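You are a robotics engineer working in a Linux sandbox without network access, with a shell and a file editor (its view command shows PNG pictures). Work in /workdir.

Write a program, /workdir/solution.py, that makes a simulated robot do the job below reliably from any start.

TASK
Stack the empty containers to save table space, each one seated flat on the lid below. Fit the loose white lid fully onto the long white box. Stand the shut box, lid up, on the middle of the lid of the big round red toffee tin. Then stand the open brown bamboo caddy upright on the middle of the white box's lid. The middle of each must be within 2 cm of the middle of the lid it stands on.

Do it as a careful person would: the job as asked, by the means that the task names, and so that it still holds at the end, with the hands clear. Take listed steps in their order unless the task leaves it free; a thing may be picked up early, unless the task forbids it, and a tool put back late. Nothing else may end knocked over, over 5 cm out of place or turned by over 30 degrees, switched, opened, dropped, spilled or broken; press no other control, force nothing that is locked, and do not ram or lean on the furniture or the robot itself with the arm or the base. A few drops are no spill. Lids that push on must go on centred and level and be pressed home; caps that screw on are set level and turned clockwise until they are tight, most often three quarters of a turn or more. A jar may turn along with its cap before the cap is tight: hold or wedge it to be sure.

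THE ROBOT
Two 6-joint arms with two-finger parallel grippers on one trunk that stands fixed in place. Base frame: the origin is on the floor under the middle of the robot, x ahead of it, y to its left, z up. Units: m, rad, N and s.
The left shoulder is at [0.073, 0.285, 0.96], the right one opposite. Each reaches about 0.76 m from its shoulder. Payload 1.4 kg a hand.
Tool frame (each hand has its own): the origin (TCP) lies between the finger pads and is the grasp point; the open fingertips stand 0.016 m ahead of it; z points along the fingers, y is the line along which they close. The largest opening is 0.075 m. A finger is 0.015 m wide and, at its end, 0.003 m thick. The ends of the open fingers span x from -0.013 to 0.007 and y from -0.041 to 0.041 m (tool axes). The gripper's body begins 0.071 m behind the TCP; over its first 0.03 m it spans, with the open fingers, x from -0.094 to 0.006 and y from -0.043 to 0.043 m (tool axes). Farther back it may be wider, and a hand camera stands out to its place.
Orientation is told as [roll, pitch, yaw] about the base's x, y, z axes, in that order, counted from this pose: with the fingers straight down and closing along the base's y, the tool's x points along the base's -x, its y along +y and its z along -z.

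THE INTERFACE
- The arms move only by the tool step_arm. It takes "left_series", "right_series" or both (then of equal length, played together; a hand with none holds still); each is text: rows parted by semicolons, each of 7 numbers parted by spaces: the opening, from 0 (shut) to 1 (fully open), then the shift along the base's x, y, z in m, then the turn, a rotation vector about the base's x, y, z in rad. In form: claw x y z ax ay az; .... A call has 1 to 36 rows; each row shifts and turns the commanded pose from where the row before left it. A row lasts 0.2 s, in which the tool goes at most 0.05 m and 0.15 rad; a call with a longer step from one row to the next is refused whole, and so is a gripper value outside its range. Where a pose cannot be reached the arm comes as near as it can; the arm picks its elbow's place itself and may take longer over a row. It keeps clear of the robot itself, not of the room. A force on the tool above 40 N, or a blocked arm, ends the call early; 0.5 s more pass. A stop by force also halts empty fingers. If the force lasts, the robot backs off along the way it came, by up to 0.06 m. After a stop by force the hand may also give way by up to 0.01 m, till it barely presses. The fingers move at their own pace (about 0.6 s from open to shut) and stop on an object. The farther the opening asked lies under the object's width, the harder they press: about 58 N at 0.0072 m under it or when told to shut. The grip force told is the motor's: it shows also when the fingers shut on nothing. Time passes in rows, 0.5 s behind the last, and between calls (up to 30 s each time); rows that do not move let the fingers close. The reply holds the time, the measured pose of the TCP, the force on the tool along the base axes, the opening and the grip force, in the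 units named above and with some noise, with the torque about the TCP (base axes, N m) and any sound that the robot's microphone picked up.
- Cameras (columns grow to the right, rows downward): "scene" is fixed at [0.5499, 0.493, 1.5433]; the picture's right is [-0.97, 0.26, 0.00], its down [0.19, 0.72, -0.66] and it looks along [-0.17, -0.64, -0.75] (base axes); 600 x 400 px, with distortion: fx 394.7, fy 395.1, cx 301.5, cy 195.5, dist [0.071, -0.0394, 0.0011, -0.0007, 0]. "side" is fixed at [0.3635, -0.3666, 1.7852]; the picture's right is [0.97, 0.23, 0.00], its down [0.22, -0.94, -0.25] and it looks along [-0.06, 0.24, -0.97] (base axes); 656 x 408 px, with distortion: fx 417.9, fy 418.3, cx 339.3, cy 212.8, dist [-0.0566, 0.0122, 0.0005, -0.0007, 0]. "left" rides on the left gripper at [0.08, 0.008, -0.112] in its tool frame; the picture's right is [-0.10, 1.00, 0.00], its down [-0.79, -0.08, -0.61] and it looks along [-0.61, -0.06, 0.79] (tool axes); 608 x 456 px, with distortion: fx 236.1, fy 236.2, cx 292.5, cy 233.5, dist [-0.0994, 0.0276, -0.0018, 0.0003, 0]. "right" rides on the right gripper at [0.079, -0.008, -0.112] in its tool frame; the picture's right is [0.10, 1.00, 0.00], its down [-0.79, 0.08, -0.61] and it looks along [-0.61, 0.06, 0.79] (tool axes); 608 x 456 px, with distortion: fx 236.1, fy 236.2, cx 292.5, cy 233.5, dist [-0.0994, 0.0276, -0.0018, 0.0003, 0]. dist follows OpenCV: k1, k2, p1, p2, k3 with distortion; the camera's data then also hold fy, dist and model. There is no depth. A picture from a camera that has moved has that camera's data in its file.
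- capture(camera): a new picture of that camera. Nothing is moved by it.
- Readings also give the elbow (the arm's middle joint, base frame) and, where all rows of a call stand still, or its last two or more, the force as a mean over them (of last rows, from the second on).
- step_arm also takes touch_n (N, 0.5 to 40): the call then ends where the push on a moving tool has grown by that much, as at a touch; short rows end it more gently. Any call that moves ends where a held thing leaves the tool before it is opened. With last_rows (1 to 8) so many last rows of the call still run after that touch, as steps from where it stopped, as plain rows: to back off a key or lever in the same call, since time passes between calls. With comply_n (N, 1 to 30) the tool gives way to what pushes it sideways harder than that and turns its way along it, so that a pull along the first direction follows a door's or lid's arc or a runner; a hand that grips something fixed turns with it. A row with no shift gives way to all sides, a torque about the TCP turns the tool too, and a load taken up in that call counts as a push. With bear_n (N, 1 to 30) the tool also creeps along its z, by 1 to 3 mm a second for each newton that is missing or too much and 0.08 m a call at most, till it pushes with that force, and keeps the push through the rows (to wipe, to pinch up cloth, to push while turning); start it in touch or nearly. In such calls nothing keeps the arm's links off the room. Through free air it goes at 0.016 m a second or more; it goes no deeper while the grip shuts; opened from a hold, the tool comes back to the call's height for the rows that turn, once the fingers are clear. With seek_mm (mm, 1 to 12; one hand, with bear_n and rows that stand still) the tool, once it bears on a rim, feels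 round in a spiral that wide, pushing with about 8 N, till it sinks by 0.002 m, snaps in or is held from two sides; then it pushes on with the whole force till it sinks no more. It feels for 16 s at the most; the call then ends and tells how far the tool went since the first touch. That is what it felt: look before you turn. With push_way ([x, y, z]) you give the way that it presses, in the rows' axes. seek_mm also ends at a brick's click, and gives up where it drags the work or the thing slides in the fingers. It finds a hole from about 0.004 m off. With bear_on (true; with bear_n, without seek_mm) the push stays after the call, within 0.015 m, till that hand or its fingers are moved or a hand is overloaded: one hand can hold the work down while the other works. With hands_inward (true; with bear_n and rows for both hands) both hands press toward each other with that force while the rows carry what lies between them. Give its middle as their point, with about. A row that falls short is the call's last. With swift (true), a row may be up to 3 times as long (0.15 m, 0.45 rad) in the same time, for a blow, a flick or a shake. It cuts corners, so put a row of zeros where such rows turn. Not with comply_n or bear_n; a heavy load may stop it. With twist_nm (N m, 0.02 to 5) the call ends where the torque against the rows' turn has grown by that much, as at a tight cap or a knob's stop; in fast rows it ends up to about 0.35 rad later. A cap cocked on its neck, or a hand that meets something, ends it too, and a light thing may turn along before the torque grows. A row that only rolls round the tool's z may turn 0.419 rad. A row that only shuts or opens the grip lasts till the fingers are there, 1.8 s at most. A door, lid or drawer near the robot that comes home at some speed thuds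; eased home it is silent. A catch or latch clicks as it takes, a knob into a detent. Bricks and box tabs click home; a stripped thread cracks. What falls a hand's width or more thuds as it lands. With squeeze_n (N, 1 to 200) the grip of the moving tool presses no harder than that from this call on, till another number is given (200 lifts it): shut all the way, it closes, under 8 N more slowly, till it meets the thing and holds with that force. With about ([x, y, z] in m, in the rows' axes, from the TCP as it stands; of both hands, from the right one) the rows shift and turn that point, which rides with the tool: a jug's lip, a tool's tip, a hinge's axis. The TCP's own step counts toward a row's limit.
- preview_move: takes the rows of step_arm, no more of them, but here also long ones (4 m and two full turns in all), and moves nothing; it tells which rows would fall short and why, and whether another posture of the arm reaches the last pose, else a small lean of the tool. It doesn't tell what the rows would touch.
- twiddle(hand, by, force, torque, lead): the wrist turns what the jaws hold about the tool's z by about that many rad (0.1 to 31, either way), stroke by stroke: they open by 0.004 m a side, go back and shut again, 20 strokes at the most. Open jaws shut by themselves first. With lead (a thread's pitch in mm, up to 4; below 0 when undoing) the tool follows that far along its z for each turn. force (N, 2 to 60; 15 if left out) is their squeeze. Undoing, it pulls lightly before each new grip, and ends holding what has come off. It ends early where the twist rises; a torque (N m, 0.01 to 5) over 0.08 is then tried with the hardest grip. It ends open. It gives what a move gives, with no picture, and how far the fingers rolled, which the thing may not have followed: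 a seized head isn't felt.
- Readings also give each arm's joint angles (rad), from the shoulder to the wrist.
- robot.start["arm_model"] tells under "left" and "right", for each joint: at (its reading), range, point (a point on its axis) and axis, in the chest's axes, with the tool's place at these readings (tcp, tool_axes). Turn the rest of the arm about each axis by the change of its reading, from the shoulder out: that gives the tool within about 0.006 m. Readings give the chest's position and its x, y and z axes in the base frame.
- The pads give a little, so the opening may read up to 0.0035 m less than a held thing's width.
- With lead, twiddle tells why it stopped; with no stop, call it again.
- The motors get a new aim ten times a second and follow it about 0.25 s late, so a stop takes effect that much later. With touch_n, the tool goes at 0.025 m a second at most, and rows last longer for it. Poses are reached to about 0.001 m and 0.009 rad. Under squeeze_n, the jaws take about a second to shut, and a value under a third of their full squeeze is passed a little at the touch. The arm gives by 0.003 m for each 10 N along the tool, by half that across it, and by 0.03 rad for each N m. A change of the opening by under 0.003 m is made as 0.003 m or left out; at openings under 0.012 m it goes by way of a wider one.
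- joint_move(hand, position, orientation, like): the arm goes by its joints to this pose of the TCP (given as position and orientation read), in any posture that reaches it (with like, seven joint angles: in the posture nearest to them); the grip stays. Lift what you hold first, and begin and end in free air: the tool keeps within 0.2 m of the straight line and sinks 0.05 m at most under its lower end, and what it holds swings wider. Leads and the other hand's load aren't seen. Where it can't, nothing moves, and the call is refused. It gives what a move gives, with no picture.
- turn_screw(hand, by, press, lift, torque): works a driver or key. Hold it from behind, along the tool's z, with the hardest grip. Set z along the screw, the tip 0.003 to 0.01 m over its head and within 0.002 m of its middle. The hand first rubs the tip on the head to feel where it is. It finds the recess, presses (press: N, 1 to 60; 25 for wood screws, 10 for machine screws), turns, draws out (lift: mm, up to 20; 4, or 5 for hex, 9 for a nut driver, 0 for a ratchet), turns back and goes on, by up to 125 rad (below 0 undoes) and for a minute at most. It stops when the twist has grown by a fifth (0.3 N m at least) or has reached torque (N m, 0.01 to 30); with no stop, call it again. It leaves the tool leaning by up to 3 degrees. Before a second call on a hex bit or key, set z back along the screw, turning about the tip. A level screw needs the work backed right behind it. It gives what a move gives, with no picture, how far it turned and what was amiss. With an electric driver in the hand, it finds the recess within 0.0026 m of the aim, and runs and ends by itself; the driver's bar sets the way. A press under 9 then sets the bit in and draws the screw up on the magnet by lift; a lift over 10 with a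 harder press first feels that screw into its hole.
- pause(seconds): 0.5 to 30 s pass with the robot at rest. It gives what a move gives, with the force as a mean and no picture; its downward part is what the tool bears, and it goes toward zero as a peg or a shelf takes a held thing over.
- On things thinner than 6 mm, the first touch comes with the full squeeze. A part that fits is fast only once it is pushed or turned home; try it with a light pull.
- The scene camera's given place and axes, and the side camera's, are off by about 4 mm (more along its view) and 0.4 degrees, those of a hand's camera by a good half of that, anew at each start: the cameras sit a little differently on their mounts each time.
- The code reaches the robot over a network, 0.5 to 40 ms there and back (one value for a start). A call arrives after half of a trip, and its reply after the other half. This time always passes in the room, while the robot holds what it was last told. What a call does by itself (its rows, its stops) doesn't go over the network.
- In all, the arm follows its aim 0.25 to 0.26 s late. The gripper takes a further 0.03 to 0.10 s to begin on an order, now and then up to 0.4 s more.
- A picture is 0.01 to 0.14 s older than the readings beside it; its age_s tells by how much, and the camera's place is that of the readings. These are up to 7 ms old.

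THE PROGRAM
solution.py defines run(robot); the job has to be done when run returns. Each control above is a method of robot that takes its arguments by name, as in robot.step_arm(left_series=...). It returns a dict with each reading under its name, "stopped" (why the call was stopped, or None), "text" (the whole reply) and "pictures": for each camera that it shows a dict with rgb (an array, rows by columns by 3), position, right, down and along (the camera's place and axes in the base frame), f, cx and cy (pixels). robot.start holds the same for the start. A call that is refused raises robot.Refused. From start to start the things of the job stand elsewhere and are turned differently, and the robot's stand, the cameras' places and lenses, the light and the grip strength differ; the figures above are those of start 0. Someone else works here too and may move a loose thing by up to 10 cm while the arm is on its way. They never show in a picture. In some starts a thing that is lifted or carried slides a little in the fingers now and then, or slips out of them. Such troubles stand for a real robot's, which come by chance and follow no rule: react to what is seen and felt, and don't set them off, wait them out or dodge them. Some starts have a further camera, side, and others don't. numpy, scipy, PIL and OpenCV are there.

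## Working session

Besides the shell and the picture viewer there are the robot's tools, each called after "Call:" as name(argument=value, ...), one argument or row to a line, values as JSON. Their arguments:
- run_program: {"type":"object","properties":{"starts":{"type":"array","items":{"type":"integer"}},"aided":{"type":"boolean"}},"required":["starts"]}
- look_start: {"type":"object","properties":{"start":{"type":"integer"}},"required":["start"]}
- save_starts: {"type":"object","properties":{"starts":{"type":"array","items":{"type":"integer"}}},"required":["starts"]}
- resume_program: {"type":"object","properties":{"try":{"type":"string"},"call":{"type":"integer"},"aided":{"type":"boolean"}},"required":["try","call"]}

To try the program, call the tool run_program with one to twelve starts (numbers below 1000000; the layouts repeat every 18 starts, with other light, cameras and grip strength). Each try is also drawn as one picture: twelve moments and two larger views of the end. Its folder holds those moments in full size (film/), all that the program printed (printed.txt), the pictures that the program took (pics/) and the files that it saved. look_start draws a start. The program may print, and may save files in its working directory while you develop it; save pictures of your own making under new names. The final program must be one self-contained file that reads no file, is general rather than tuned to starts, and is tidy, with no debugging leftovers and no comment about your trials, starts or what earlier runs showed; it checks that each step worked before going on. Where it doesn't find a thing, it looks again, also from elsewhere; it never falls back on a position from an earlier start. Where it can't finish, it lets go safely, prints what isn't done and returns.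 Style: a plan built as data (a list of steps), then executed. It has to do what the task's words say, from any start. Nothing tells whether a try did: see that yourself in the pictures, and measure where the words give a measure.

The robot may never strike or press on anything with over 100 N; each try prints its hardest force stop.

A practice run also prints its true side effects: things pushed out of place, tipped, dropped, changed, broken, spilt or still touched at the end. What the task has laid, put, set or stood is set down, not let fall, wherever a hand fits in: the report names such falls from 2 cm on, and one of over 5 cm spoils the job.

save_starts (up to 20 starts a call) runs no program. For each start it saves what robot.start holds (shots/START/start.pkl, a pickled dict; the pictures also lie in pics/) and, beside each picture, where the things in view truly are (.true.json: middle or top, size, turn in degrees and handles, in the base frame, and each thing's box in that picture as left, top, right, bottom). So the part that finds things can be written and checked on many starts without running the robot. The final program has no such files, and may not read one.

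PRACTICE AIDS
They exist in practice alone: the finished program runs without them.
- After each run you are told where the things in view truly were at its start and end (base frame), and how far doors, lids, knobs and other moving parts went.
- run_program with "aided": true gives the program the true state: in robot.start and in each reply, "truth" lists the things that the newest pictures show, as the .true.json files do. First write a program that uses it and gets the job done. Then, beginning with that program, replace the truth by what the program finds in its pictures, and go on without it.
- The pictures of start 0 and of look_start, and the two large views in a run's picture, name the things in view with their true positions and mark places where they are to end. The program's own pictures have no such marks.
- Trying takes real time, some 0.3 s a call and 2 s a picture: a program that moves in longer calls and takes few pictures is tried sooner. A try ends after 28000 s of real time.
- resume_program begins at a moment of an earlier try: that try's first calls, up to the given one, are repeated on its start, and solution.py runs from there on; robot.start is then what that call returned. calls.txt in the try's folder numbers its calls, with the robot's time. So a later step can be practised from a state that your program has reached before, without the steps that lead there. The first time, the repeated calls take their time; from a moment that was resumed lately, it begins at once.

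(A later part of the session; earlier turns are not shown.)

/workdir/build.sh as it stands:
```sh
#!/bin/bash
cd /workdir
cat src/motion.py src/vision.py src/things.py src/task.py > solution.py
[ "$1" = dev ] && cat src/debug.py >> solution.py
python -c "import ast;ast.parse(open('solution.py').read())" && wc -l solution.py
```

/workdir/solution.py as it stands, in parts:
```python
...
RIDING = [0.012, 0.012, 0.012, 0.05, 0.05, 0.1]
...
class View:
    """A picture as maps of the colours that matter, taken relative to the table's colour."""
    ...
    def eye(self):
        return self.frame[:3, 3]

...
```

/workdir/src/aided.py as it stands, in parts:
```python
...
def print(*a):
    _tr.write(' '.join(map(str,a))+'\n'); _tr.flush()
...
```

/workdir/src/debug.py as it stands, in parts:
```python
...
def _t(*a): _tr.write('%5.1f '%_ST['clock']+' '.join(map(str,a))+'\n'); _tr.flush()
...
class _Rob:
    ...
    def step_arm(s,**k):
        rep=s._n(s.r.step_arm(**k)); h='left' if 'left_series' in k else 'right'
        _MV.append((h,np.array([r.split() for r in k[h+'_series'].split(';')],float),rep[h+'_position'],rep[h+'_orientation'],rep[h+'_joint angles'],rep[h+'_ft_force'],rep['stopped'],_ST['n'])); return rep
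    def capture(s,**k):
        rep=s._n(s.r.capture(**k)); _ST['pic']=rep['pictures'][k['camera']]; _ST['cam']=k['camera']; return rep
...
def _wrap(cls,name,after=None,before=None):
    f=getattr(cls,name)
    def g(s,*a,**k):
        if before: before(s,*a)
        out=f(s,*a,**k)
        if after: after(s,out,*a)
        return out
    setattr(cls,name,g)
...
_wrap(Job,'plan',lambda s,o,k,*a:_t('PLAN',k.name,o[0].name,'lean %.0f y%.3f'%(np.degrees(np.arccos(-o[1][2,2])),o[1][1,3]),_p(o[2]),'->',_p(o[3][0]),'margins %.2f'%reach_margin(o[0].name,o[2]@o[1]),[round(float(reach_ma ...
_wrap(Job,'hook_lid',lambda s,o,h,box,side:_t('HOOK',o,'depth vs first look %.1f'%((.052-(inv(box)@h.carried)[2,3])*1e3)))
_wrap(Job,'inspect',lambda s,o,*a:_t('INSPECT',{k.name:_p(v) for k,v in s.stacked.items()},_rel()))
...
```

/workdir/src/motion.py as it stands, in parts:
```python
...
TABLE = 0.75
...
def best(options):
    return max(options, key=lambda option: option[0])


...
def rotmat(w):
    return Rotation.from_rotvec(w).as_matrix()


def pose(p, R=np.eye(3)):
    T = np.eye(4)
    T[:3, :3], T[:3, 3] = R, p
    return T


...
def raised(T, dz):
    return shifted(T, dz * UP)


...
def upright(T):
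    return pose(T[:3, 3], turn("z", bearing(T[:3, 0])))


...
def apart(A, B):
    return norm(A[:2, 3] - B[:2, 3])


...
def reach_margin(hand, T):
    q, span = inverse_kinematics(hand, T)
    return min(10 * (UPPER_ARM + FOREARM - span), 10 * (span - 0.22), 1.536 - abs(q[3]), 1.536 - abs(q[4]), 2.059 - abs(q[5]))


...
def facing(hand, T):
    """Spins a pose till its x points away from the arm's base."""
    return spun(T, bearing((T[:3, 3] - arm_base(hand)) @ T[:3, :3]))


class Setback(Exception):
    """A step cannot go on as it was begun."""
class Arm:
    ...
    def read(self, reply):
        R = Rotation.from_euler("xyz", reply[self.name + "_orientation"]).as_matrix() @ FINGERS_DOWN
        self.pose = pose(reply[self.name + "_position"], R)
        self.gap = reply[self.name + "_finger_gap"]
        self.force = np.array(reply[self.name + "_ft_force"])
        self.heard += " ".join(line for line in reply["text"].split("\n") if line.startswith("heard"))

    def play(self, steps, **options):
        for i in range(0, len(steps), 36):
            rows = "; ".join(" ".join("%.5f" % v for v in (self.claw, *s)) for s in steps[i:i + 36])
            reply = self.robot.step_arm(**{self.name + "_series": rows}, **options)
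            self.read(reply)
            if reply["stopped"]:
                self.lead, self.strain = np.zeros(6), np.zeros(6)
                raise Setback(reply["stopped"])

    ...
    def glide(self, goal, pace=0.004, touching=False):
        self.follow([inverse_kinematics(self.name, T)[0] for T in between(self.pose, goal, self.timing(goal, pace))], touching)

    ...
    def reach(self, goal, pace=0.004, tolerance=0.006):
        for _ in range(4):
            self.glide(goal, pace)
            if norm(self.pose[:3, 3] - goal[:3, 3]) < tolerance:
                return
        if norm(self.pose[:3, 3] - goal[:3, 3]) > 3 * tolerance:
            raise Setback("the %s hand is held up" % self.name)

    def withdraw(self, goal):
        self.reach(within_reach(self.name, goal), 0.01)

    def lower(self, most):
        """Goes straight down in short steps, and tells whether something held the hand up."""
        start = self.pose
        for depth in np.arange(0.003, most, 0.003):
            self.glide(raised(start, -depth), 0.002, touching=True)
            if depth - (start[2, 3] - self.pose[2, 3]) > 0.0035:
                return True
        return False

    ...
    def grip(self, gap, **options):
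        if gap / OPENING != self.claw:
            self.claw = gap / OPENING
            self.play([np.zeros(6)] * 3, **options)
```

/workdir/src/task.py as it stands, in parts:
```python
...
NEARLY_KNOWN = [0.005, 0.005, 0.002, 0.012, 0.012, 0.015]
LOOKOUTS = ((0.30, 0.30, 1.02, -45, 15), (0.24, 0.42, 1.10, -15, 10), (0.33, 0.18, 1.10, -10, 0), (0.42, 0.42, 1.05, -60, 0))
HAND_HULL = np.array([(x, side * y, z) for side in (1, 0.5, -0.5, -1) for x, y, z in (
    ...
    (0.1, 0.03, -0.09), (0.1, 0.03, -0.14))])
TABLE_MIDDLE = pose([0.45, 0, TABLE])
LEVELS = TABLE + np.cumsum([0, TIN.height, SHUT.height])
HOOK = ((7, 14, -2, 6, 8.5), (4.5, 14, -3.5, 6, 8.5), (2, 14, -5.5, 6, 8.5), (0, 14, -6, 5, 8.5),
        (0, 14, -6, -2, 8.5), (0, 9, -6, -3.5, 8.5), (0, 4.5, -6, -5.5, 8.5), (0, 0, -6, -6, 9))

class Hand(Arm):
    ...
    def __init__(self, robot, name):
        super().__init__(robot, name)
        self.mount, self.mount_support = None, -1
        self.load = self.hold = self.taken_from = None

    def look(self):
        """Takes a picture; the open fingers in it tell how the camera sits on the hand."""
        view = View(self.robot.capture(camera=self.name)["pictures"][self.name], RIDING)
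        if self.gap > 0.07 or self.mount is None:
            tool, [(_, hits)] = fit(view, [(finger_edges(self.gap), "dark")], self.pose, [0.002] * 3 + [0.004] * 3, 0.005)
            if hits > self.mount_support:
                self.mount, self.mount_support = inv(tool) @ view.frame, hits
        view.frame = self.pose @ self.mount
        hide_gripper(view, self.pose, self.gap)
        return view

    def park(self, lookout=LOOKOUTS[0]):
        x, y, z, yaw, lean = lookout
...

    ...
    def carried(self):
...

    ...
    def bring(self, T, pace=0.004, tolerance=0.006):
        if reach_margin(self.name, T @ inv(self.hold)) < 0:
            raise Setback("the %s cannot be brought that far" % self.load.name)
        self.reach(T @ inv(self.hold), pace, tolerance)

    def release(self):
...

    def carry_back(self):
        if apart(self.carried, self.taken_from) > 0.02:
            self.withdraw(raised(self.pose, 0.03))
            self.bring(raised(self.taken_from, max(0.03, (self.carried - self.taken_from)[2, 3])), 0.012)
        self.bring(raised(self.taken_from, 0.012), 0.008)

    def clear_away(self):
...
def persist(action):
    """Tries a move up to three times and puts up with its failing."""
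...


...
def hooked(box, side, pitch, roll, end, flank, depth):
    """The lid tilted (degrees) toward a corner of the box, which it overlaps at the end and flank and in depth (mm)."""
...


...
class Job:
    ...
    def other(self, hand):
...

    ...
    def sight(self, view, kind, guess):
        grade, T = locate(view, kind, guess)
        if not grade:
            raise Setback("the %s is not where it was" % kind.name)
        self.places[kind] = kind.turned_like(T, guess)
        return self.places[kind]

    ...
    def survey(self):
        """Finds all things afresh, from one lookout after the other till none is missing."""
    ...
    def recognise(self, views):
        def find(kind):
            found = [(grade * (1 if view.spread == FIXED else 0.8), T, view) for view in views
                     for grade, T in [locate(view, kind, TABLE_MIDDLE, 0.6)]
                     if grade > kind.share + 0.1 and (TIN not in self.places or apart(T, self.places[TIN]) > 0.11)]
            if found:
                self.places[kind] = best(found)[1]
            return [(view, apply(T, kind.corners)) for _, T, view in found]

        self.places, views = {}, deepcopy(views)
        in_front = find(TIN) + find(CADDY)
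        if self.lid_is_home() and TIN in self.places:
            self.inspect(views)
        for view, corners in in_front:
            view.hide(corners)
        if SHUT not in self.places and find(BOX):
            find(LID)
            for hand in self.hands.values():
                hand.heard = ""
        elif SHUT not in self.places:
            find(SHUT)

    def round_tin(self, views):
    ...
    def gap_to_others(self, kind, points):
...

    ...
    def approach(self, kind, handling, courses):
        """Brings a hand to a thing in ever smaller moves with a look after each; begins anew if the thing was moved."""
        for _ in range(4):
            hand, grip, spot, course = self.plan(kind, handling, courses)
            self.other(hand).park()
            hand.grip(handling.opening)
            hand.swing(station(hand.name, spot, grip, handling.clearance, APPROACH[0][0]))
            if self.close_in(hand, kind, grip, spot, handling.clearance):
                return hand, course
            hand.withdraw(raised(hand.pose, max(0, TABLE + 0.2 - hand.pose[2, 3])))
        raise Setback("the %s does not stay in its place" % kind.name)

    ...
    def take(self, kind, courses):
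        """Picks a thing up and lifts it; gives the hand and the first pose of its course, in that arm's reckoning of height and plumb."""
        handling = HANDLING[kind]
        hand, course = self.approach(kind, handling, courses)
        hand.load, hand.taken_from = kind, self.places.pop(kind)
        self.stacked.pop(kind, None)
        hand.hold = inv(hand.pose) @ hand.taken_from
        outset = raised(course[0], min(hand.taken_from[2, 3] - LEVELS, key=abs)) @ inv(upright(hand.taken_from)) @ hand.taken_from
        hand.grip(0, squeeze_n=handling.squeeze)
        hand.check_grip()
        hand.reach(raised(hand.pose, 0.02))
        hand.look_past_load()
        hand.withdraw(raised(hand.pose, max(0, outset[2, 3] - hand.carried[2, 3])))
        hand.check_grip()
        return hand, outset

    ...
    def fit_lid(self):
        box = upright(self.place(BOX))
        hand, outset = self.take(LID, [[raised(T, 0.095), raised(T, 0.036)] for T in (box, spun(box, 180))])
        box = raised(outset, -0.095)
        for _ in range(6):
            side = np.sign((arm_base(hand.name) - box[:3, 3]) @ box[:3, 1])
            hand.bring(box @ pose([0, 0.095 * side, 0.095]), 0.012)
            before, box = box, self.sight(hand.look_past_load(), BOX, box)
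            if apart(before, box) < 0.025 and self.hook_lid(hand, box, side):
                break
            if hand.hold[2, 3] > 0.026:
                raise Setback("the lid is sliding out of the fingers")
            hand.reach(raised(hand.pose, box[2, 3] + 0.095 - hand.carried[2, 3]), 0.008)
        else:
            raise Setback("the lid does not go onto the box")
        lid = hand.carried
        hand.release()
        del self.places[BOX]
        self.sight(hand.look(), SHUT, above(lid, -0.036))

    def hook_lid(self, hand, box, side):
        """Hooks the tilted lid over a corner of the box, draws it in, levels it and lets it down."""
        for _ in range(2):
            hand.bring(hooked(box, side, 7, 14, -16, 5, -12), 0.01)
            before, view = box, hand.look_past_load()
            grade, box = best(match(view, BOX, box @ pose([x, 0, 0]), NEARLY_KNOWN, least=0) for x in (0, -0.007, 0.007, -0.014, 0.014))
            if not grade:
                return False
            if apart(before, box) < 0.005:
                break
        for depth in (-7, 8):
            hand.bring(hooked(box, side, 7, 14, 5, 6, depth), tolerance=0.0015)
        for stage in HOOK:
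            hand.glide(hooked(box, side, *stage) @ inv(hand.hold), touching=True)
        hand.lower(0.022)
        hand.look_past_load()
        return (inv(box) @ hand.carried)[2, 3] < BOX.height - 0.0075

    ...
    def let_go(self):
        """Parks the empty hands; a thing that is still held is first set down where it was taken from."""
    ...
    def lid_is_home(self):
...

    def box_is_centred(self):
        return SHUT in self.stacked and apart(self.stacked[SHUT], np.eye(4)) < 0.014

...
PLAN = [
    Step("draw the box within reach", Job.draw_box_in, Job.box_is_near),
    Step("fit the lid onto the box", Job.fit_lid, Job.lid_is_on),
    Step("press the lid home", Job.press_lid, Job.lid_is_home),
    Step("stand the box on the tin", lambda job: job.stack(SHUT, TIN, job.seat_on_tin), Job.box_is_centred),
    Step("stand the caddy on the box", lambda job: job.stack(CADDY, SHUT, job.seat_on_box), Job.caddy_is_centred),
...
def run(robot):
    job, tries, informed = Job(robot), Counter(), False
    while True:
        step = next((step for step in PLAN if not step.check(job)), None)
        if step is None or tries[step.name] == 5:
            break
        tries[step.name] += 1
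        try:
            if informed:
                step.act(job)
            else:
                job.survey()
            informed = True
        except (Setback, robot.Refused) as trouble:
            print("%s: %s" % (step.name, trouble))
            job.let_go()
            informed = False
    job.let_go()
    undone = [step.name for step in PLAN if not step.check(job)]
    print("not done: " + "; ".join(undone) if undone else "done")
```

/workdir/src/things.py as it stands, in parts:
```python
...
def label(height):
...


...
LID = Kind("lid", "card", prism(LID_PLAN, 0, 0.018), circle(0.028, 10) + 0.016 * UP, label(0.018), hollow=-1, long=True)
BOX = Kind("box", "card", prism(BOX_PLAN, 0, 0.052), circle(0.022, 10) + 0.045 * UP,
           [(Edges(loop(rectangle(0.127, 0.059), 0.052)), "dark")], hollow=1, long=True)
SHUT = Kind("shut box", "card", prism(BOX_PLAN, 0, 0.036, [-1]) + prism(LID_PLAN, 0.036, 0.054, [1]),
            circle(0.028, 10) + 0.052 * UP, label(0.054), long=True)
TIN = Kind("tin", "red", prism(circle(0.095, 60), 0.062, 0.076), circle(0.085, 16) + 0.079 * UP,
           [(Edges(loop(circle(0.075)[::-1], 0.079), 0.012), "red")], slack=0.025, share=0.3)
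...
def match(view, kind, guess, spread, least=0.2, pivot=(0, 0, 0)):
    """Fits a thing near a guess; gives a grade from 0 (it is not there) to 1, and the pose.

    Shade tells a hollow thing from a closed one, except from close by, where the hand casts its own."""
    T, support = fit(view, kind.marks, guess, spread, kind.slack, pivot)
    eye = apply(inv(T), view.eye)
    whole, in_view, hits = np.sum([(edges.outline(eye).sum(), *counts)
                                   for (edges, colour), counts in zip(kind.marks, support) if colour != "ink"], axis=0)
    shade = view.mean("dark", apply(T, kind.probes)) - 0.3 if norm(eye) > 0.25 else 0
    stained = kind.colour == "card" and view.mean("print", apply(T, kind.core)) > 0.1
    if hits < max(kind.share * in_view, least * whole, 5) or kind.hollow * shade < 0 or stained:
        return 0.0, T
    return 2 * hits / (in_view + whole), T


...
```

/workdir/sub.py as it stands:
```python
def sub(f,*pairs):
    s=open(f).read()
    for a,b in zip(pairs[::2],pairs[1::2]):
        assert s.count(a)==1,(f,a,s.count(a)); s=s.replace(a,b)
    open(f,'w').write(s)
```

```bash
cd /workdir && cat > e1.py <<'EOF'
from sub import sub
sub('src/things.py',
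'''    Shade tells a hollow thing from a closed one, except from close by, where the hand casts its own."""''',
'''    Shade tells a hollow thing from a closed one, except from close by, where the hand casts its own.
    Glare can wipe out a lid's outline, but leaves its label."""''',
'''    if hits < max(kind.share * in_view, least * whole, 5) or kind.hollow * shade < 0 or stained:
        return 0.0, T
    return 2 * hits / (in_view + whole), T''',
'''    labelled = any(colour == "ink" and found > 0.8 * len(edges.points) for (edges, colour), (_, found) in zip(kind.marks, support))
    outlined = hits >= max(kind.share * in_view, least * whole, 5)
    if not (outlined or labelled) or kind.hollow * shade < 0 or stained:
        return 0.0, T
    return max(2 * hits / (in_view + whole), 0.65 * labelled), T''')
sub('src/motion.py',
'''            reply = self.robot.step_arm(**{self.name + "_series": rows}, **options)
            self.read(reply)''',
'''            try:
                reply = self.robot.step_arm(**{self.name + "_series": rows}, **options)
            except self.robot.Refused as refusal:
                raise Setback(refusal) from refusal
            self.read(reply)''',
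'''            self.glide(raised(start, -depth), 0.002, touching=True)
            if depth - (start[2, 3] - self.pose[2, 3]) > 0.0035:''',
'''            height = self.pose[2, 3]
            self.glide(raised(start, -depth), 0.002, touching=True)
            if depth - (start[2, 3] - self.pose[2, 3]) > 0.0035 and height - self.pose[2, 3] < 0.0015:''')
sub('src/task.py',
'''HOOK = ((7, 14, -2, 6, 8.5), (4.5, 14, -3.5, 6, 8.5), (2, 14, -5.5, 6, 8.5), (0, 14, -6, 5, 8.5),
        (0, 14, -6, -2, 8.5), (0, 9, -6, -3.5, 8.5), (0, 4.5, -6, -5.5, 8.5), (0, 0, -6, -6, 9))''',
'''HOOKING = ((7, 14, 5, 6, -7), (7, 14, 5, 6, 8), (7, 14, -2, 6, 8), (4.5, 14, -3.5, 6, 8), (2, 14, -5.5, 6, 8),
           (0, 14, -6, 5, 8), (0, 14, -6, -2, 8), (0, 9, -6, -3.5, 7))
LEVELLING = ((0, 4.5, -6, -5, 6), (0, 0, -6, -5.5, 6.5))''',
'''        view = View(self.robot.capture(camera=self.name)["pictures"][self.name], RIDING)
''','''        reply = self.robot.capture(camera=self.name)
        self.listen(reply)
        view = View(reply["pictures"][self.name], RIDING)
''',
'''        if reach_margin(self.name, T @ inv(self.hold)) < 0:
            raise Setback("the %s cannot be brought that far" % self.load.name)
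        self.reach(T @ inv(self.hold), pace, tolerance)
''','''        """Brings the load to a pose, leaning it a little toward the arm if that is what it takes to get there."""
        across = facing(self.name, T)[:3, 1]
        for lean in np.radians([0, 3, 6, 9]):
            goal = pose(T[:3, 3], rotmat(-lean * across) @ T[:3, :3]) @ inv(self.hold)
            if reach_margin(self.name, goal) > 0.03:
                return self.reach(goal, pace, tolerance)
        raise Setback("the %s cannot be brought that far" % self.load.name)
''',
'''        if apart(self.carried, self.taken_from) > 0.02:
            self.withdraw(raised(self.pose, 0.03))
            self.bring(raised(self.taken_from, max(0.03, (self.carried - self.taken_from)[2, 3])), 0.012)
        self.bring(raised(self.taken_from, 0.012), 0.008)
''','''        """Takes the load back at the height at which it came, turning it as little as it can."""
        spot = self.taken_from if self.load.long else facing(self.name, self.taken_from)
        if apart(self.carried, spot) > 0.02:
            self.withdraw(raised(self.pose, max(0, self.cruise - self.carried[2, 3])))
            self.withdraw(raised(spot, self.cruise - spot[2, 3]) @ inv(self.hold))
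        self.bring(raised(spot, 0.012), 0.008)
''',
'''        self.load = self.hold = self.taken_from = None''','''        self.load = self.hold = self.taken_from = self.cruise = None''',
'''        outset = raised(course[0], min(hand.taken_from[2, 3] - LEVELS, key=abs)) @ inv(upright(hand.taken_from)) @ hand.taken_from
''','''        outset = raised(course[0], min(hand.taken_from[2, 3] - LEVELS, key=abs)) @ inv(upright(hand.taken_from)) @ hand.taken_from
        hand.cruise = outset[2, 3]
''',
'''        hand.withdraw(raised(hand.pose, max(0, outset[2, 3] - hand.carried[2, 3])))
''','''        hand.rise()
''',
'''            self.withdraw(raised(self.pose, max(0, self.cruise - self.carried[2, 3])))
''','''            self.rise()
''',
'''    def carry_back(self):''','''    def rise(self):
        self.withdraw(raised(self.pose, max(0, self.cruise - self.carried[2, 3])))

    def carry_back(self):''',
'''            self.other(hand).park()
            hand.grip(handling.opening)''','''            self.other(hand).park(ASIDE)
            hand.grip(handling.opening)''',
'''LOOKOUTS = ((0.30, 0.30, 1.02, -45, 15), (0.24, 0.42, 1.10, -15, 10), (0.33''','''ASIDE = (0.24, 0.42, 1.10, -15, 10)
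LOOKOUTS = ((0.30, 0.30, 1.02, -45, 15), ASIDE, (0.33''',
# recognise
'''                     if grade > kind.share + 0.1 and (TIN not in self.places or apart(T, self.places[TIN]) > 0.11)]
            if found:
                self.places[kind] = best(found)[1]
''','''                     if grade > kind.share + 0.1 and T[0, 3] > TABLE_EDGE and self.gap_to_others(kind, T[None, :3, 3]) > 0.015]
            if found:
                self.places[kind] = best((grade + sum(g for g, U, _ in found if apart(T, U) < 0.04), T) for grade, T, _ in found)[1]
''',
'''        if SHUT not in self.places and find(BOX):
            find(LID)
            for hand in self.hands.values():
                hand.heard = ""
        elif SHUT not in self.places:
            find(SHUT)
''','''        if SHUT in self.places or self.lid_is_home() and find(SHUT):
            return
        if not find(BOX):
            find(SHUT)
        elif find(LID):
            for hand in self.hands.values():
                hand.heard = ""
''',
'''TABLE_MIDDLE = pose([0.45, 0, TABLE])''','''TABLE_MIDDLE, TABLE_EDGE = pose([0.45, 0, TABLE]), 0.24''',
# hook
'''        box = raised(outset, -0.095)
        for _ in range(6):''','''        box, bias = raised(outset, -0.095), 0
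        for _ in range(6):''',
'''            if apart(before, box) < 0.025 and self.hook_lid(hand, box, side):
                break
''','''            depth = self.hook_lid(hand, box, side, bias) if apart(before, box) < 0.025 else None
            if depth is not None:
                if depth > 0.0075:
                    break
                bias = np.clip(depth, -0.004, 0.004)
''',
'''    def hook_lid(self, hand, box, side):
        """Hooks the tilted lid over a corner of the box, draws it in, levels it and lets it down."""''',
'''    def hook_lid(self, hand, box, side, bias):
        """Hooks the tilted lid over a corner of the box, draws it in, levels it and lets it down; gives how deep it went.

        A lid that came to rest on the rim before has told by what bias the pictures put the rim too high."""''',
'''            if not grade:
                return False
''','''            if not grade:
                return None
''',
'''        for depth in (-7, 8):
            hand.bring(hooked(box, side, 7, 14, 5, 6, depth), tolerance=0.0015)
        for stage in HOOK:
            hand.glide(hooked(box, side, *stage) @ inv(hand.hold), touching=True)
''','''        for stage in HOOKING:
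            hand.bring(hooked(raised(box, -bias), side, *stage), tolerance=0.0028)
        for stage in LEVELLING:
            hand.glide(hooked(raised(box, -bias), side, *stage) @ inv(hand.hold), touching=True)
''',
'''        return (inv(box) @ hand.carried)[2, 3] < BOX.height - 0.0075''','''        return BOX.height - (inv(box) @ hand.carried)[2, 3]''',
'''apart(self.stacked[SHUT], np.eye(4)) < 0.014''','''apart(self.stacked[SHUT], np.eye(4)) < 0.012''',
'''    job, tries, informed = Job(robot), Counter(), False
    while True:
        step = next((step for step in PLAN if not step.check(job)), None)
        if step is None or tries[step.name] == 5:
            break
        tries[step.name] += 1
        try:
            if informed:
                step.act(job)
            else:
                job.survey()
            informed = True
        except (Setback, robot.Refused) as trouble:
            print("%s: %s" % (step.name, trouble))
            job.let_go()
            informed = False
    job.let_go()
    undone = [step.name for step in PLAN if not step.check(job)]
    print("not done: " + "; ".join(undone) if undone else "done")''',
'''    job, tries = Job(robot), Counter()
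    persist(job.survey)
    while (undone := [step for step in PLAN if not step.check(job)]) and tries[undone[0]] < 5:
        step = undone[0]
        tries[step] += 1
        try:
            step.act(job)
        except Setback as trouble:
            print("%s: %s" % (step.name, trouble))
            job.let_go()
            persist(job.survey)
    job.let_go()
    print("not done: " + "; ".join(step.name for step in undone) if undone else "done")''')
sub('src/motion.py',
'''        self.heard += " ".join(''','''        self.listen(reply)

    def listen(self, reply):
        self.heard += " ".join(''')
sub('src/debug.py',"""_wrap(Job,'hook_lid',lambda s,o,h,box,side:_t('HOOK',o,'depth vs first look %.1f'%((.052-(inv(box)@h.carried)[2,3])*1e3)))""",
"""_wrap(Job,'hook_lid',lambda s,o,h,box,side,bias:_t('HOOK',o and round(o*1e3,1),'bias %.1f'%(bias*1e3),'depth vs first look %.1f'%((.052-(inv(box)@h.carried)[2,3])*1e3)))""")
EOF
python e1.py && ./build.sh dev && python -c "import ast;ast.parse(open('solution.py').read())"; sed -n '/def carry_back/,/def clear_away/p;/def recognise/,/def round_tin/p' src/task.py
```

```text
1077 solution.py
    def carry_back(self):
        """Takes the load back at the height at which it came, turning it as little as it can."""
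        spot = self.taken_from if self.load.long else facing(self.name, self.taken_from)
        if apart(self.carried, spot) > 0.02:
            self.rise()
            self.withdraw(raised(spot, self.cruise - spot[2, 3]) @ inv(self.hold))
        self.bring(raised(spot, 0.012), 0.008)

    def clear_away(self):
    def recognise(self, views):
        def find(kind):
            found = [(grade * (1 if view.spread == FIXED else 0.8), T, view) for view in views
                     for grade, T in [locate(view, kind, TABLE_MIDDLE, 0.6)]
                     if grade > kind.share + 0.1 and T[0, 3] > TABLE_EDGE and self.gap_to_others(kind, T[None, :3, 3]) > 0.015]
            if found:
                self.places[kind] = best((grade + sum(g for g, U, _ in found if apart(T, U) < 0.04), T) for grade, T, _ in found)[1]
            return [(view, apply(T, kind.corners)) for _, T, view in found]

        self.places, views = {}, deepcopy(views)
        in_front = find(TIN) + find(CADDY)
        if self.lid_is_home() and TIN in self.places:
            self.inspect(views)
        for view, corners in in_front:
            view.hide(corners)
        if SHUT in self.places or self.lid_is_home() and find(SHUT):
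            return
        if not find(BOX):
            find(SHUT)
        elif find(LID):
            for hand in self.hands.values():
                hand.heard = ""

    def round_tin(self, views):
```

```bash
cd /workdir && cat > e1.py <<'EOF'
from sub import sub
sub('src/task.py',
'''        """Takes the load back at the height at which it came, turning it as little as it can."""
        spot = self.taken_from if self.load.long else facing(self.name, self.taken_from)
''','''        """Takes the load back at the height at which it came."""
        spot = self.taken_from
''','tolerance=0.0028','tolerance=0.0025')
sub('src/motion.py',
'''        for _ in range(4):
            self.glide(goal, pace)
            if norm(self.pose[:3, 3] - goal[:3, 3]) < tolerance:
                return
        if norm(self.pose[:3, 3] - goal[:3, 3]) > 3 * tolerance:
''','''        for _ in range(4):
            self.glide(goal, pace)
            miss = goal[:3, 3] - self.pose[:3, 3]
            pressing = miss[2] < 0 and self.force[2] > 10
            if norm(miss) < tolerance:
                return
            if pressing:
                break
        if pressing or norm(miss) > 3 * tolerance:
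''')
EOF
python e1.py && ./build.sh dev && python -c "import ast;ast.parse(open('solution.py').read())"
```

```text
1081 solution.py
```

Call:
run_program(
  starts=[13,20,26,28,30,31,32,33,34,35],
  aided=true,
)

```text
start 13: the program ran to its end; ended at 183 s after 142 calls; force stops 0; side effects: none; picture: runs/025_start13/film.png
truly, at the start (base frame, m): long white box middle [0.51, -0.233, 0.776], turned -90.0 degrees; toffee tin lid middle [0.55, -0.05, 0.82], turned -90.0 degrees; bamboo caddy middle [0.334, 0.088, 0.818], turned -99.0 degrees; long white box lid middle [0.37, -0.23, 0.759], turned -90.0 degrees; toffee tin middle [0.55, -0.05, 0.788], turned -90.0 degrees; postal scale tare button middle [0.594, -0.485, 0.769], slid to -0.0 (shut 0.0, open 0.002)
truly, at the end (base frame, m): long white box middle [0.554, -0.048, 0.855], turned -154.0 degrees; toffee tin lid middle [0.55, -0.05, 0.82], turned -90.0 degrees; bamboo caddy middle [0.552, -0.051, 0.952], turned -121.0 degrees; long white box lid middle [0.554, -0.048, 0.875], turned -154.0 degrees; postal scale tare button middle [0.594, -0.485, 0.769], slid to -0.0 (shut 0.0, open 0.002); toffee tin middle [0.55, -0.05, 0.788], turned -90.0 degrees
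truly, parts that move: postal scale tare button slides from 0 (shut) to 2 (open) mm: -0 at the start, -0 to -0 on the way, -0 at the end; small chain bell turns from 0 (shut) to 360 (open) degrees: -0.2 at the start, -0.2 to -0.2 on the way, -0.2 at the end; tiny chain bell turns from 0 (shut) to 360 (open) degrees: 0 at the start, 0 to 0 on the way, 0 at the end; medium chain bell turns from 0 (shut) to 360 (open) degrees: -1.3 at the start, -1.3 to -1.3 on the way, -1.3 at the end; large chain bell turns from 0 (shut) to 360 (open) degrees: 0.3 at the start, 0.3 to 0.3 on the way, 0.3 at the end; mini cow bell clip jaw turns from 0 (shut) to 32 (open) degrees: -0 at the start, -0 to -0 on the way, -0 at the end; mini cow bell clip jaw turns from 0 (shut) to 32 (open) degrees: -0 at the start, -0 to -0 on the way, -0 at the end; small chain bell clapper turns from -26 (shut) to 26 (open) degrees: 0 at the start, 0 to 0 on the way, 0 at the end
done

start 20: the program ran to its end; ended at 281 s after 209 calls; force stops 0; side effects: none; picture: runs/025_start20/film.png
truly, at the start (base frame, m): long white box middle [0.447, -0.397, 0.776], turned -90.0 degrees; toffee tin lid middle [0.55, -0.05, 0.82], turned -90.0 degrees; bamboo caddy middle [0.406, 0.175, 0.818], turned 65.0 degrees; long white box lid middle [0.37, -0.23, 0.759], turned -90.0 degrees; toffee tin middle [0.55, -0.05, 0.788], turned -90.0 degrees
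truly, at the end (base frame, m): long white box middle [0.549, -0.049, 0.855], turned 29.0 degrees; toffee tin lid middle [0.55, -0.05, 0.82], turned -90.0 degrees; bamboo caddy middle [0.556, -0.045, 0.952], turned 35.0 degrees; long white box lid middle [0.549, -0.049, 0.875], turned 29.0 degrees; postal scale tare button middle [0.594, -0.485, 0.769], slid to -0.0 (shut 0.0, open 0.002); toffee tin middle [0.55, -0.05, 0.788], turned -90.0 degrees
truly, parts that move: postal scale tare button slides from 0 (shut) to 2 (open) mm: -0 at the start, -0 to -0 on the way, -0 at the end; small chain bell clapper turns from -26 (shut) to 26 (open) degrees: 0 at the start, 0 to 0 on the way, 0 at the end; tiny chain bell turns from 0 (shut) to 360 (open) degrees: 0 at the start, 0 to 0 on the way, 0 at the end; small chain bell turns from 0 (shut) to 360 (open) degrees: -0.2 at the start, -0.2 to -0.2 on the way, -0.2 at the end; tiny string bell turns from 0 (shut) to 360 (open) degrees: 0.1 at the start, 0.1 to 0.1 on the way, 0.1 at the end; mini cow bell clip jaw turns from 0 (shut) to 32 (open) degrees: -0 at the start, -0 to -0 on the way, -0 at the end; medium chain bell clapper turns from -25 (shut) to 25 (open) degrees: 0 at the start, 0 to 0 on the way, 0 at the end; mini cow bell clip turns from -55 (shut) to 55 (open) degrees: -0.6 at the start, -0.6 to -0.6 on the way, -0.6 at the end
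stand the caddy on the box: the caddy is not to be seen over the box
done

start 26: the program ran to its end; ended at 217 s after 176 calls; force stops 0; side effects: none; picture: runs/025_start26/film.png
truly, at the start (base frame, m): long white box middle [0.472, -0.326, 0.776], turned -90.0 degrees; toffee tin lid middle [0.55, 0.0, 0.82], turned -90.0 degrees; bamboo caddy middle [0.369, 0.261, 0.818], turned -134.0 degrees; long white box lid middle [0.37, -0.18, 0.759], turned -90.0 degrees; toffee tin middle [0.55, 0.0, 0.788], turned -90.0 degrees; postal scale tare button middle [0.594, -0.435, 0.769], slid to -0.0 (shut 0.0, open 0.002); postal scale middle [0.68, -0.38, 0.759], turned -90.0 degrees; pen middle [0.615, -0.525, 0.755], turned -30.0 degrees
truly, at the end (base frame, m): long white box middle [0.552, 0.005, 0.855], turned 27.0 degrees; toffee tin lid middle [0.55, 0.0, 0.82], turned -90.0 degrees; bamboo caddy middle [0.549, 0.005, 0.951], turned -169.0 degrees; long white box lid middle [0.552, 0.005, 0.874], turned 27.0 degrees; postal scale tare button middle [0.594, -0.435, 0.769], slid to -0.0 (shut 0.0, open 0.002)
truly, parts that move: postal scale tare button slides from 0 (shut) to 2 (open) mm: -0 at the start, -0 to -0 on the way, -0 at the end; small chain bell clapper turns from -26 (shut) to 26 (open) degrees: 0 at the start, 0 to 0 on the way, 0 at the end; tiny chain bell turns from 0 (shut) to 360 (open) degrees: 0 at the start, 0 to 0 on the way, 0 at the end; small chain bell turns from 0 (shut) to 360 (open) degrees: -0.2 at the start, -0.2 to -0.2 on the way, -0.2 at the end; medium chain bell clapper turns from -25 (shut) to 25 (open) degrees: 0 at the start, 0 to 0 on the way, 0 at the end; medium chain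 bell turns from 0 (shut) to 360 (open) degrees: -1.3 at the start, -1.3 to -1.3 on the way, -1.3 at the end; tiny string bell turns from 0 (shut) to 360 (open) degrees: 0.1 at the start, 0.1 to 0.1 on the way, 0.1 at the end; mini cow bell clip jaw turns from 0 (shut) to 32 (open) degrees: -0 at the start, -0 to -0 on the way, -0 at the end
done

start 28: the program ran to its end; ended at 194 s after 152 calls; force stops 0; side effects: none; picture: runs/025_start28/film.png
truly, at the start (base frame, m): long white box middle [0.503, -0.251, 0.776], turned -90.0 degrees; toffee tin lid middle [0.55, 0.0, 0.82], turned -90.0 degrees; bamboo caddy middle [0.387, 0.165, 0.818], turned -12.0 degrees; long white box lid middle [0.37, -0.18, 0.759], turned -90.0 degrees; toffee tin middle [0.55, 0.0, 0.788], turned -90.0 degrees; postal scale tare button middle [0.594, -0.435, 0.769], slid to -0.0 (shut 0.0, open 0.002); postal scale middle [0.68, -0.38, 0.759], turned -90.0 degrees; pen middle [0.615, -0.525, 0.755], turned -30.0 degrees
truly, at the end (base frame, m): long white box middle [0.554, 0.002, 0.855], turned -149.0 degrees; toffee tin lid middle [0.55, 0.0, 0.82], turned -90.0 degrees; bamboo caddy middle [0.552, 0.003, 0.952], turned -24.0 degrees; long white box lid middle [0.554, 0.002, 0.875], turned -150.0 degrees; postal scale tare button middle [0.594, -0.435, 0.769], slid to -0.0 (shut 0.0, open 0.002)
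truly, parts that move: postal scale tare button slides from 0 (shut) to 2 (open) mm: -0 at the start, -0 to -0 on the way, -0 at the end; small chain bell clapper turns from -26 (shut) to 26 (open) degrees: 0 at the start, 0 to 0 on the way, 0 at the end; small chain bell turns from 0 (shut) to 360 (open) degrees: -0.2 at the start, -0.2 to -0.2 on the way, -0.2 at the end; tiny chain bell turns from 0 (shut) to 360 (open) degrees: 0 at the start, 0 to 0 on the way, 0 at the end; medium chain bell clapper turns from -25 (shut) to 25 (open) degrees: 0 at the start, 0 to 0 on the way, 0 at the end; medium chain bell turns from 0 (shut) to 360 (open) degrees: -1.3 at the start, -1.3 to -1.3 on the way, -1.3 at the end; large chain bell turns from 0 (shut) to 360 (open) degrees: 0.3 at the start, 0.3 to 0.3 on the way, 0.3 at the end; tiny string bell turns from 0 (shut) to 360 (open) degrees: 0.1 at the start, 0.1 to 0.1 on the way, 0.1 at the end
done

start 30: the program ran to its end; ended at 197 s after 158 calls; force stops 0; side effects: none; picture: runs/025_start30/film.png
truly, at the start (base frame, m): long white box middle [0.415, -0.264, 0.776], turned -90.0 degrees; toffee tin lid middle [0.5, 0.0, 0.82], turned -90.0 degrees; bamboo caddy middle [0.442, 0.254, 0.818], turned -159.0 degrees; long white box lid middle [0.32, -0.18, 0.759], turned -90.0 degrees; toffee tin middle [0.5, 0.0, 0.788], turned -90.0 degrees; postal scale tare button middle [0.544, -0.435, 0.769], slid to -0.0 (shut 0.0, open 0.002); postal scale middle [0.63, -0.38, 0.759], turned -90.0 degrees; pen middle [0.565, -0.525, 0.755], turned -30.0 degrees
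truly, at the end (base frame, m): long white box middle [0.506, 0.002, 0.855], turned -144.0 degrees; toffee tin lid middle [0.5, 0.0, 0.82], turned -90.0 degrees; bamboo caddy middle [0.501, -0.009, 0.951], turned -170.0 degrees; long white box lid middle [0.506, 0.002, 0.874], turned -144.0 degrees; postal scale tare button middle [0.544, -0.435, 0.769], slid to -0.0 (shut 0.0, open 0.002); postal scale middle [0.63, -0.38, 0.759], turned -90.0 degrees; pen middle [0.565, -0.525, 0.755], turned -30.0 degrees; toffee tin middle [0.5, 0.0, 0.788], turned -90.0 degrees; brass turtle middle [0.633, 0.411, 0.757], turned -50.0 degrees
truly, parts that move: postal scale tare button slides from 0 (shut) to 2 (open) mm: -0 at the start, -0 to -0 on the way, -0 at the end; small chain bell clapper turns from -26 (shut) to 26 (open) degrees: 0 at the start, 0 to 0 on the way, 0 at the end; tiny chain bell turns from 0 (shut) to 360 (open) degrees: 0 at the start, 0 to 0 on the way, 0 at the end; small chain bell turns from 0 (shut) to 360 (open) degrees: -0.2 at the start, -0.2 to -0.2 on the way, -0.2 at the end; medium chain bell clapper turns from -25 (shut) to 25 (open) degrees: 0 at the start, 0 to 0 on the way, 0 at the end; medium chain bell turns from 0 (shut) to 360 (open) degrees: -1.3 at the start, -1.3 to -1.3 on the way, -1.3 at the end; tiny string bell turns from 0 (shut) to 360 (open) degrees: 0.1 at the start, 0.1 to 0.1 on the way, 0.1 at the end; mini cow bell clip jaw turns from 0 (shut) to 32 (open) degrees: -0 at the start, -0 to -0 on the way, -0 at the end
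done

start 31: the program ran to its end; ended at 206 s after 160 calls; force stops 0; side effects: none; picture: runs/025_start31/film.png
truly, at the start (base frame, m): long white box middle [0.51, -0.233, 0.776], turned -90.0 degrees; toffee tin lid middle [0.55, -0.05, 0.82], turned -90.0 degrees; bamboo caddy middle [0.334, 0.088, 0.818], turned -99.0 degrees; long white box lid middle [0.37, -0.23, 0.759], turned -90.0 degrees; toffee tin middle [0.55, -0.05, 0.788], turned -90.0 degrees; postal scale tare button middle [0.594, -0.485, 0.769], slid to -0.0 (shut 0.0, open 0.002)
truly, at the end (base frame, m): long white box middle [0.554, -0.049, 0.855], turned -154.0 degrees; toffee tin lid middle [0.55, -0.05, 0.82], turned -90.0 degrees; bamboo caddy middle [0.554, -0.047, 0.951], turned -120.0 degrees; long white box lid middle [0.554, -0.049, 0.874], turned -154.0 degrees; postal scale tare button middle [0.594, -0.485, 0.769], slid to -0.0 (shut 0.0, open 0.002); toffee tin middle [0.55, -0.05, 0.788], turned -90.0 degrees
truly, parts that move: postal scale tare button slides from 0 (shut) to 2 (open) mm: -0 at the start, -0 to -0 on the way, -0 at the end; small chain bell clapper turns from -26 (shut) to 26 (open) degrees: 0 at the start, 0 to 0 on the way, 0 at the end; tiny chain bell turns from 0 (shut) to 360 (open) degrees: 0 at the start, 0 to 0 on the way, 0 at the end; small chain bell turns from 0 (shut) to 360 (open) degrees: -0.2 at the start, -0.2 to -0.2 on the way, -0.2 at the end; medium chain bell clapper turns from -25 (shut) to 25 (open) degrees: 0 at the start, 0 to 0 on the way, 0 at the end; medium chain bell turns from 0 (shut) to 360 (open) degrees: -1.3 at the start, -1.3 to -1.3 on the way, -1.3 at the end; large chain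 bell turns from 0 (shut) to 360 (open) degrees: 0.3 at the start, 0.3 to 0.3 on the way, 0.3 at the end; mini cow bell clip jaw turns from 0 (shut) to 32 (open) degrees: -0 at the start, -0 to -0 on the way, -0 at the end
done

start 32: the program ran to its end; ended at 225 s after 171 calls; force stops 0; side effects: none; picture: runs/025_start32/film.png
truly, at the start (base frame, m): long white box middle [0.537, -0.357, 0.776], turned -90.0 degrees; toffee tin lid middle [0.6, 0.0, 0.82], turned -90.0 degrees; bamboo caddy middle [0.556, 0.181, 0.818], turned -141.0 degrees; long white box lid middle [0.42, -0.18, 0.759], turned -90.0 degrees; toffee tin middle [0.6, 0.0, 0.788], turned -90.0 degrees
truly, at the end (base frame, m): long white box middle [0.599, 0.003, 0.855], turned 29.0 degrees; toffee tin lid middle [0.6, 0.0, 0.82], turned -90.0 degrees; bamboo caddy middle [0.599, 0.002, 0.951], turned -156.0 degrees; long white box lid middle [0.599, 0.003, 0.874], turned 29.0 degrees; postal scale tare button middle [0.644, -0.435, 0.769], slid to -0.0 (shut 0.0, open 0.002)
truly, parts that move: postal scale tare button slides from 0 (shut) to 2 (open) mm: -0 at the start, -0 to -0 on the way, -0 at the end; small chain bell turns from 0 (shut) to 360 (open) degrees: -0.2 at the start, -0.2 to -0.2 on the way, -0.2 at the end; medium chain bell clapper turns from -25 (shut) to 25 (open) degrees: 0 at the start, 0 to 0 on the way, 0 at the end; small chain bell clapper turns from -26 (shut) to 26 (open) degrees: 0 at the start, 0 to 0 on the way, 0 at the end; tiny chain bell turns from 0 (shut) to 360 (open) degrees: 0 at the start, 0 to 0 on the way, 0 at the end; tiny string bell turns from 0 (shut) to 360 (open) degrees: 0.1 at the start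, 0.1 to 0.1 on the way, 0.1 at the end; tiny string bell clapper turns from -26 (shut) to 26 (open) degrees: 0.1 at the start, 0.1 to 0.1 on the way, 0.1 at the end; mini cow bell clip jaw turns from 0 (shut) to 32 (open) degrees: -0 at the start, -0 to -0 on the way, -0 at the end
done

start 33: the program ran to its end; ended at 210 s after 156 calls; force stops 0; side effects: none; picture: runs/025_start33/film.png
truly, at the start (base frame, m): long white box middle [0.519, -0.214, 0.776], turned -90.0 degrees; toffee tin lid middle [0.55, 0.0, 0.82], turned -90.0 degrees; bamboo caddy middle [0.424, 0.198, 0.818], turned 122.0 degrees; long white box lid middle [0.37, -0.18, 0.759], turned -90.0 degrees; toffee tin middle [0.55, 0.0, 0.788], turned -90.0 degrees; postal scale tare button middle [0.594, -0.435, 0.769], slid to -0.0 (shut 0.0, open 0.002); postal scale middle [0.68, -0.38, 0.759], turned -90.0 degrees
truly, at the end (base frame, m): long white box middle [0.552, 0.005, 0.855], turned -150.0 degrees; toffee tin lid middle [0.55, 0.0, 0.82], turned -90.0 degrees; bamboo caddy middle [0.551, 0.004, 0.952], turned 105.0 degrees; long white box lid middle [0.552, 0.005, 0.875], turned -150.0 degrees; postal scale tare button middle [0.594, -0.435, 0.769], slid to -0.0 (shut 0.0, open 0.002)
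truly, parts that move: postal scale tare button slides from 0 (shut) to 2 (open) mm: -0 at the start, -0 to -0 on the way, -0 at the end; small chain bell turns from 0 (shut) to 360 (open) degrees: -0.2 at the start, -0.2 to -0.2 on the way, -0.2 at the end; tiny chain bell turns from 0 (shut) to 360 (open) degrees: 0 at the start, 0 to 0 on the way, 0 at the end; medium chain bell turns from 0 (shut) to 360 (open) degrees: -1.3 at the start, -1.3 to -1.3 on the way, -1.3 at the end; large chain bell turns from 0 (shut) to 360 (open) degrees: 0.3 at the start, 0.3 to 0.3 on the way, 0.3 at the end; mini cow bell clip jaw turns from 0 (shut) to 32 (open) degrees: -0 at the start, -0 to -0 on the way, -0 at the end; mini cow bell clip turns from -55 (shut) to 55 (open) degrees: -0.6 at the start, -0.6 to -0.6 on the way, -0.6 at the end; small chain bell clapper turns from -26 (shut) to 26 (open) degrees: 0 at the start, 0 to 0 on the way, 0 at the end
done

start 34: the program ran to its end; ended at 276 s after 212 calls; force stops 0; side effects: none; picture: runs/025_start34/film.png
truly, at the start (base frame, m): long white box middle [0.49, -0.283, 0.776], turned -90.0 degrees; toffee tin lid middle [0.55, 0.05, 0.82], turned -90.0 degrees; bamboo caddy middle [0.488, 0.331, 0.818], turned 13.0 degrees; long white box lid middle [0.37, -0.13, 0.759], turned -90.0 degrees; toffee tin middle [0.55, 0.05, 0.788], turned -90.0 degrees; postal scale tare button middle [0.594, -0.385, 0.769], slid to -0.0 (shut 0.0, open 0.002); pen middle [0.615, -0.475, 0.755], turned -30.0 degrees
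truly, at the end (base frame, m): long white box middle [0.552, 0.054, 0.855], turned -143.0 degrees; toffee tin lid middle [0.55, 0.05, 0.82], turned -90.0 degrees; bamboo caddy middle [0.55, 0.055, 0.952], turned -24.0 degrees; long white box lid middle [0.552, 0.054, 0.875], turned -143.0 degrees; postal scale tare button middle [0.594, -0.385, 0.769], slid to -0.0 (shut 0.0, open 0.002); toffee tin middle [0.55, 0.05, 0.788], turned -90.0 degrees; pen middle [0.615, -0.475, 0.755], turned -30.0 degrees
truly, parts that move: postal scale tare button slides from 0 (shut) to 2 (open) mm: -0 at the start, -0 to -0 on the way, -0 at the end; small chain bell clapper turns from -26 (shut) to 26 (open) degrees: 0 at the start, 0 to 0 on the way, 0 at the end; tiny chain bell turns from 0 (shut) to 360 (open) degrees: 0 at the start, 0 to 0 on the way, 0 at the end; small chain bell turns from 0 (shut) to 360 (open) degrees: -0.2 at the start, -0.2 to -0.2 on the way, -0.2 at the end; medium chain bell clapper turns from -25 (shut) to 25 (open) degrees: 0 at the start, 0 to 0 on the way, 0 at the end; medium chain bell turns from 0 (shut) to 360 (open) degrees: -1.3 at the start, -1.3 to -1.3 on the way, -1.3 at the end; tiny string bell turns from 0 (shut) to 360 (open) degrees: 0.1 at the start, 0.1 to 0.1 on the way, 0.1 at the end; mini cow bell clip jaw turns from 0 (shut) to 32 (open) degrees: -0 at the start, -0 to -0 on the way, -0 at the end
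stand the caddy on the box: the caddy is not to be seen over the box
done

start 35: the program ran to its end; ended at 415 s after 348 calls; force stops 0; side effects: none; picture: runs/025_start35/film.png
truly, at the start (base frame, m): long white box middle [0.526, -0.383, 0.776], turned -90.0 degrees; toffee tin lid middle [0.55, -0.05, 0.82], turned -90.0 degrees; bamboo caddy middle [0.544, 0.176, 0.818], turned 156.0 degrees; long white box lid middle [0.37, -0.23, 0.759], turned -90.0 degrees; toffee tin middle [0.55, -0.05, 0.788], turned -90.0 degrees; postal scale tare button middle [0.594, -0.485, 0.769], slid to -0.0 (shut 0.0, open 0.002)
truly, at the end (base frame, m): long white box middle [0.554, -0.05, 0.855], turned -150.0 degrees; toffee tin lid middle [0.55, -0.05, 0.82], turned -90.0 degrees; bamboo caddy middle [0.556, -0.049, 0.951], turned 141.0 degrees; long white box lid middle [0.554, -0.05, 0.874], turned -150.0 degrees; postal scale tare button middle [0.597, -0.482, 0.769], slid to -0.0 (shut 0.0, open 0.002); toffee tin middle [0.55, -0.05, 0.788], turned -90.0 degrees
truly, parts that move: postal scale tare button slides from 0 (shut) to 2 (open) mm: -0 at the start, -0 to -0 on the way, -0 at the end; small chain bell clapper turns from -26 (shut) to 26 (open) degrees: 0 at the start, 0 to 0 on the way, 0 at the end; small chain bell turns from 0 (shut) to 360 (open) degrees: -0.2 at the start, -0.2 to -0.2 on the way, -0.2 at the end; tiny chain bell turns from 0 (shut) to 360 (open) degrees: 0 at the start, 0 to 0 on the way, 0 at the end; medium chain bell clapper turns from -25 (shut) to 25 (open) degrees: 0 at the start, 0 to 0 on the way, 0 at the end; medium chain bell turns from 0 (shut) to 360 (open) degrees: -1.3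 at the start, -1.3 to -1.3 on the way, -1.3 at the end; large chain bell turns from 0 (shut) to 360 (open) degrees: 0.3 at the start, 0.3 to 0.3 on the way, 0.3 at the end; tiny string bell turns from 0 (shut) to 360 (open) degrees: 0.1 at the start, 0.1 to 0.1 on the way, 0.1 at the end
fit the lid onto the box: the right hand is held up
done
```

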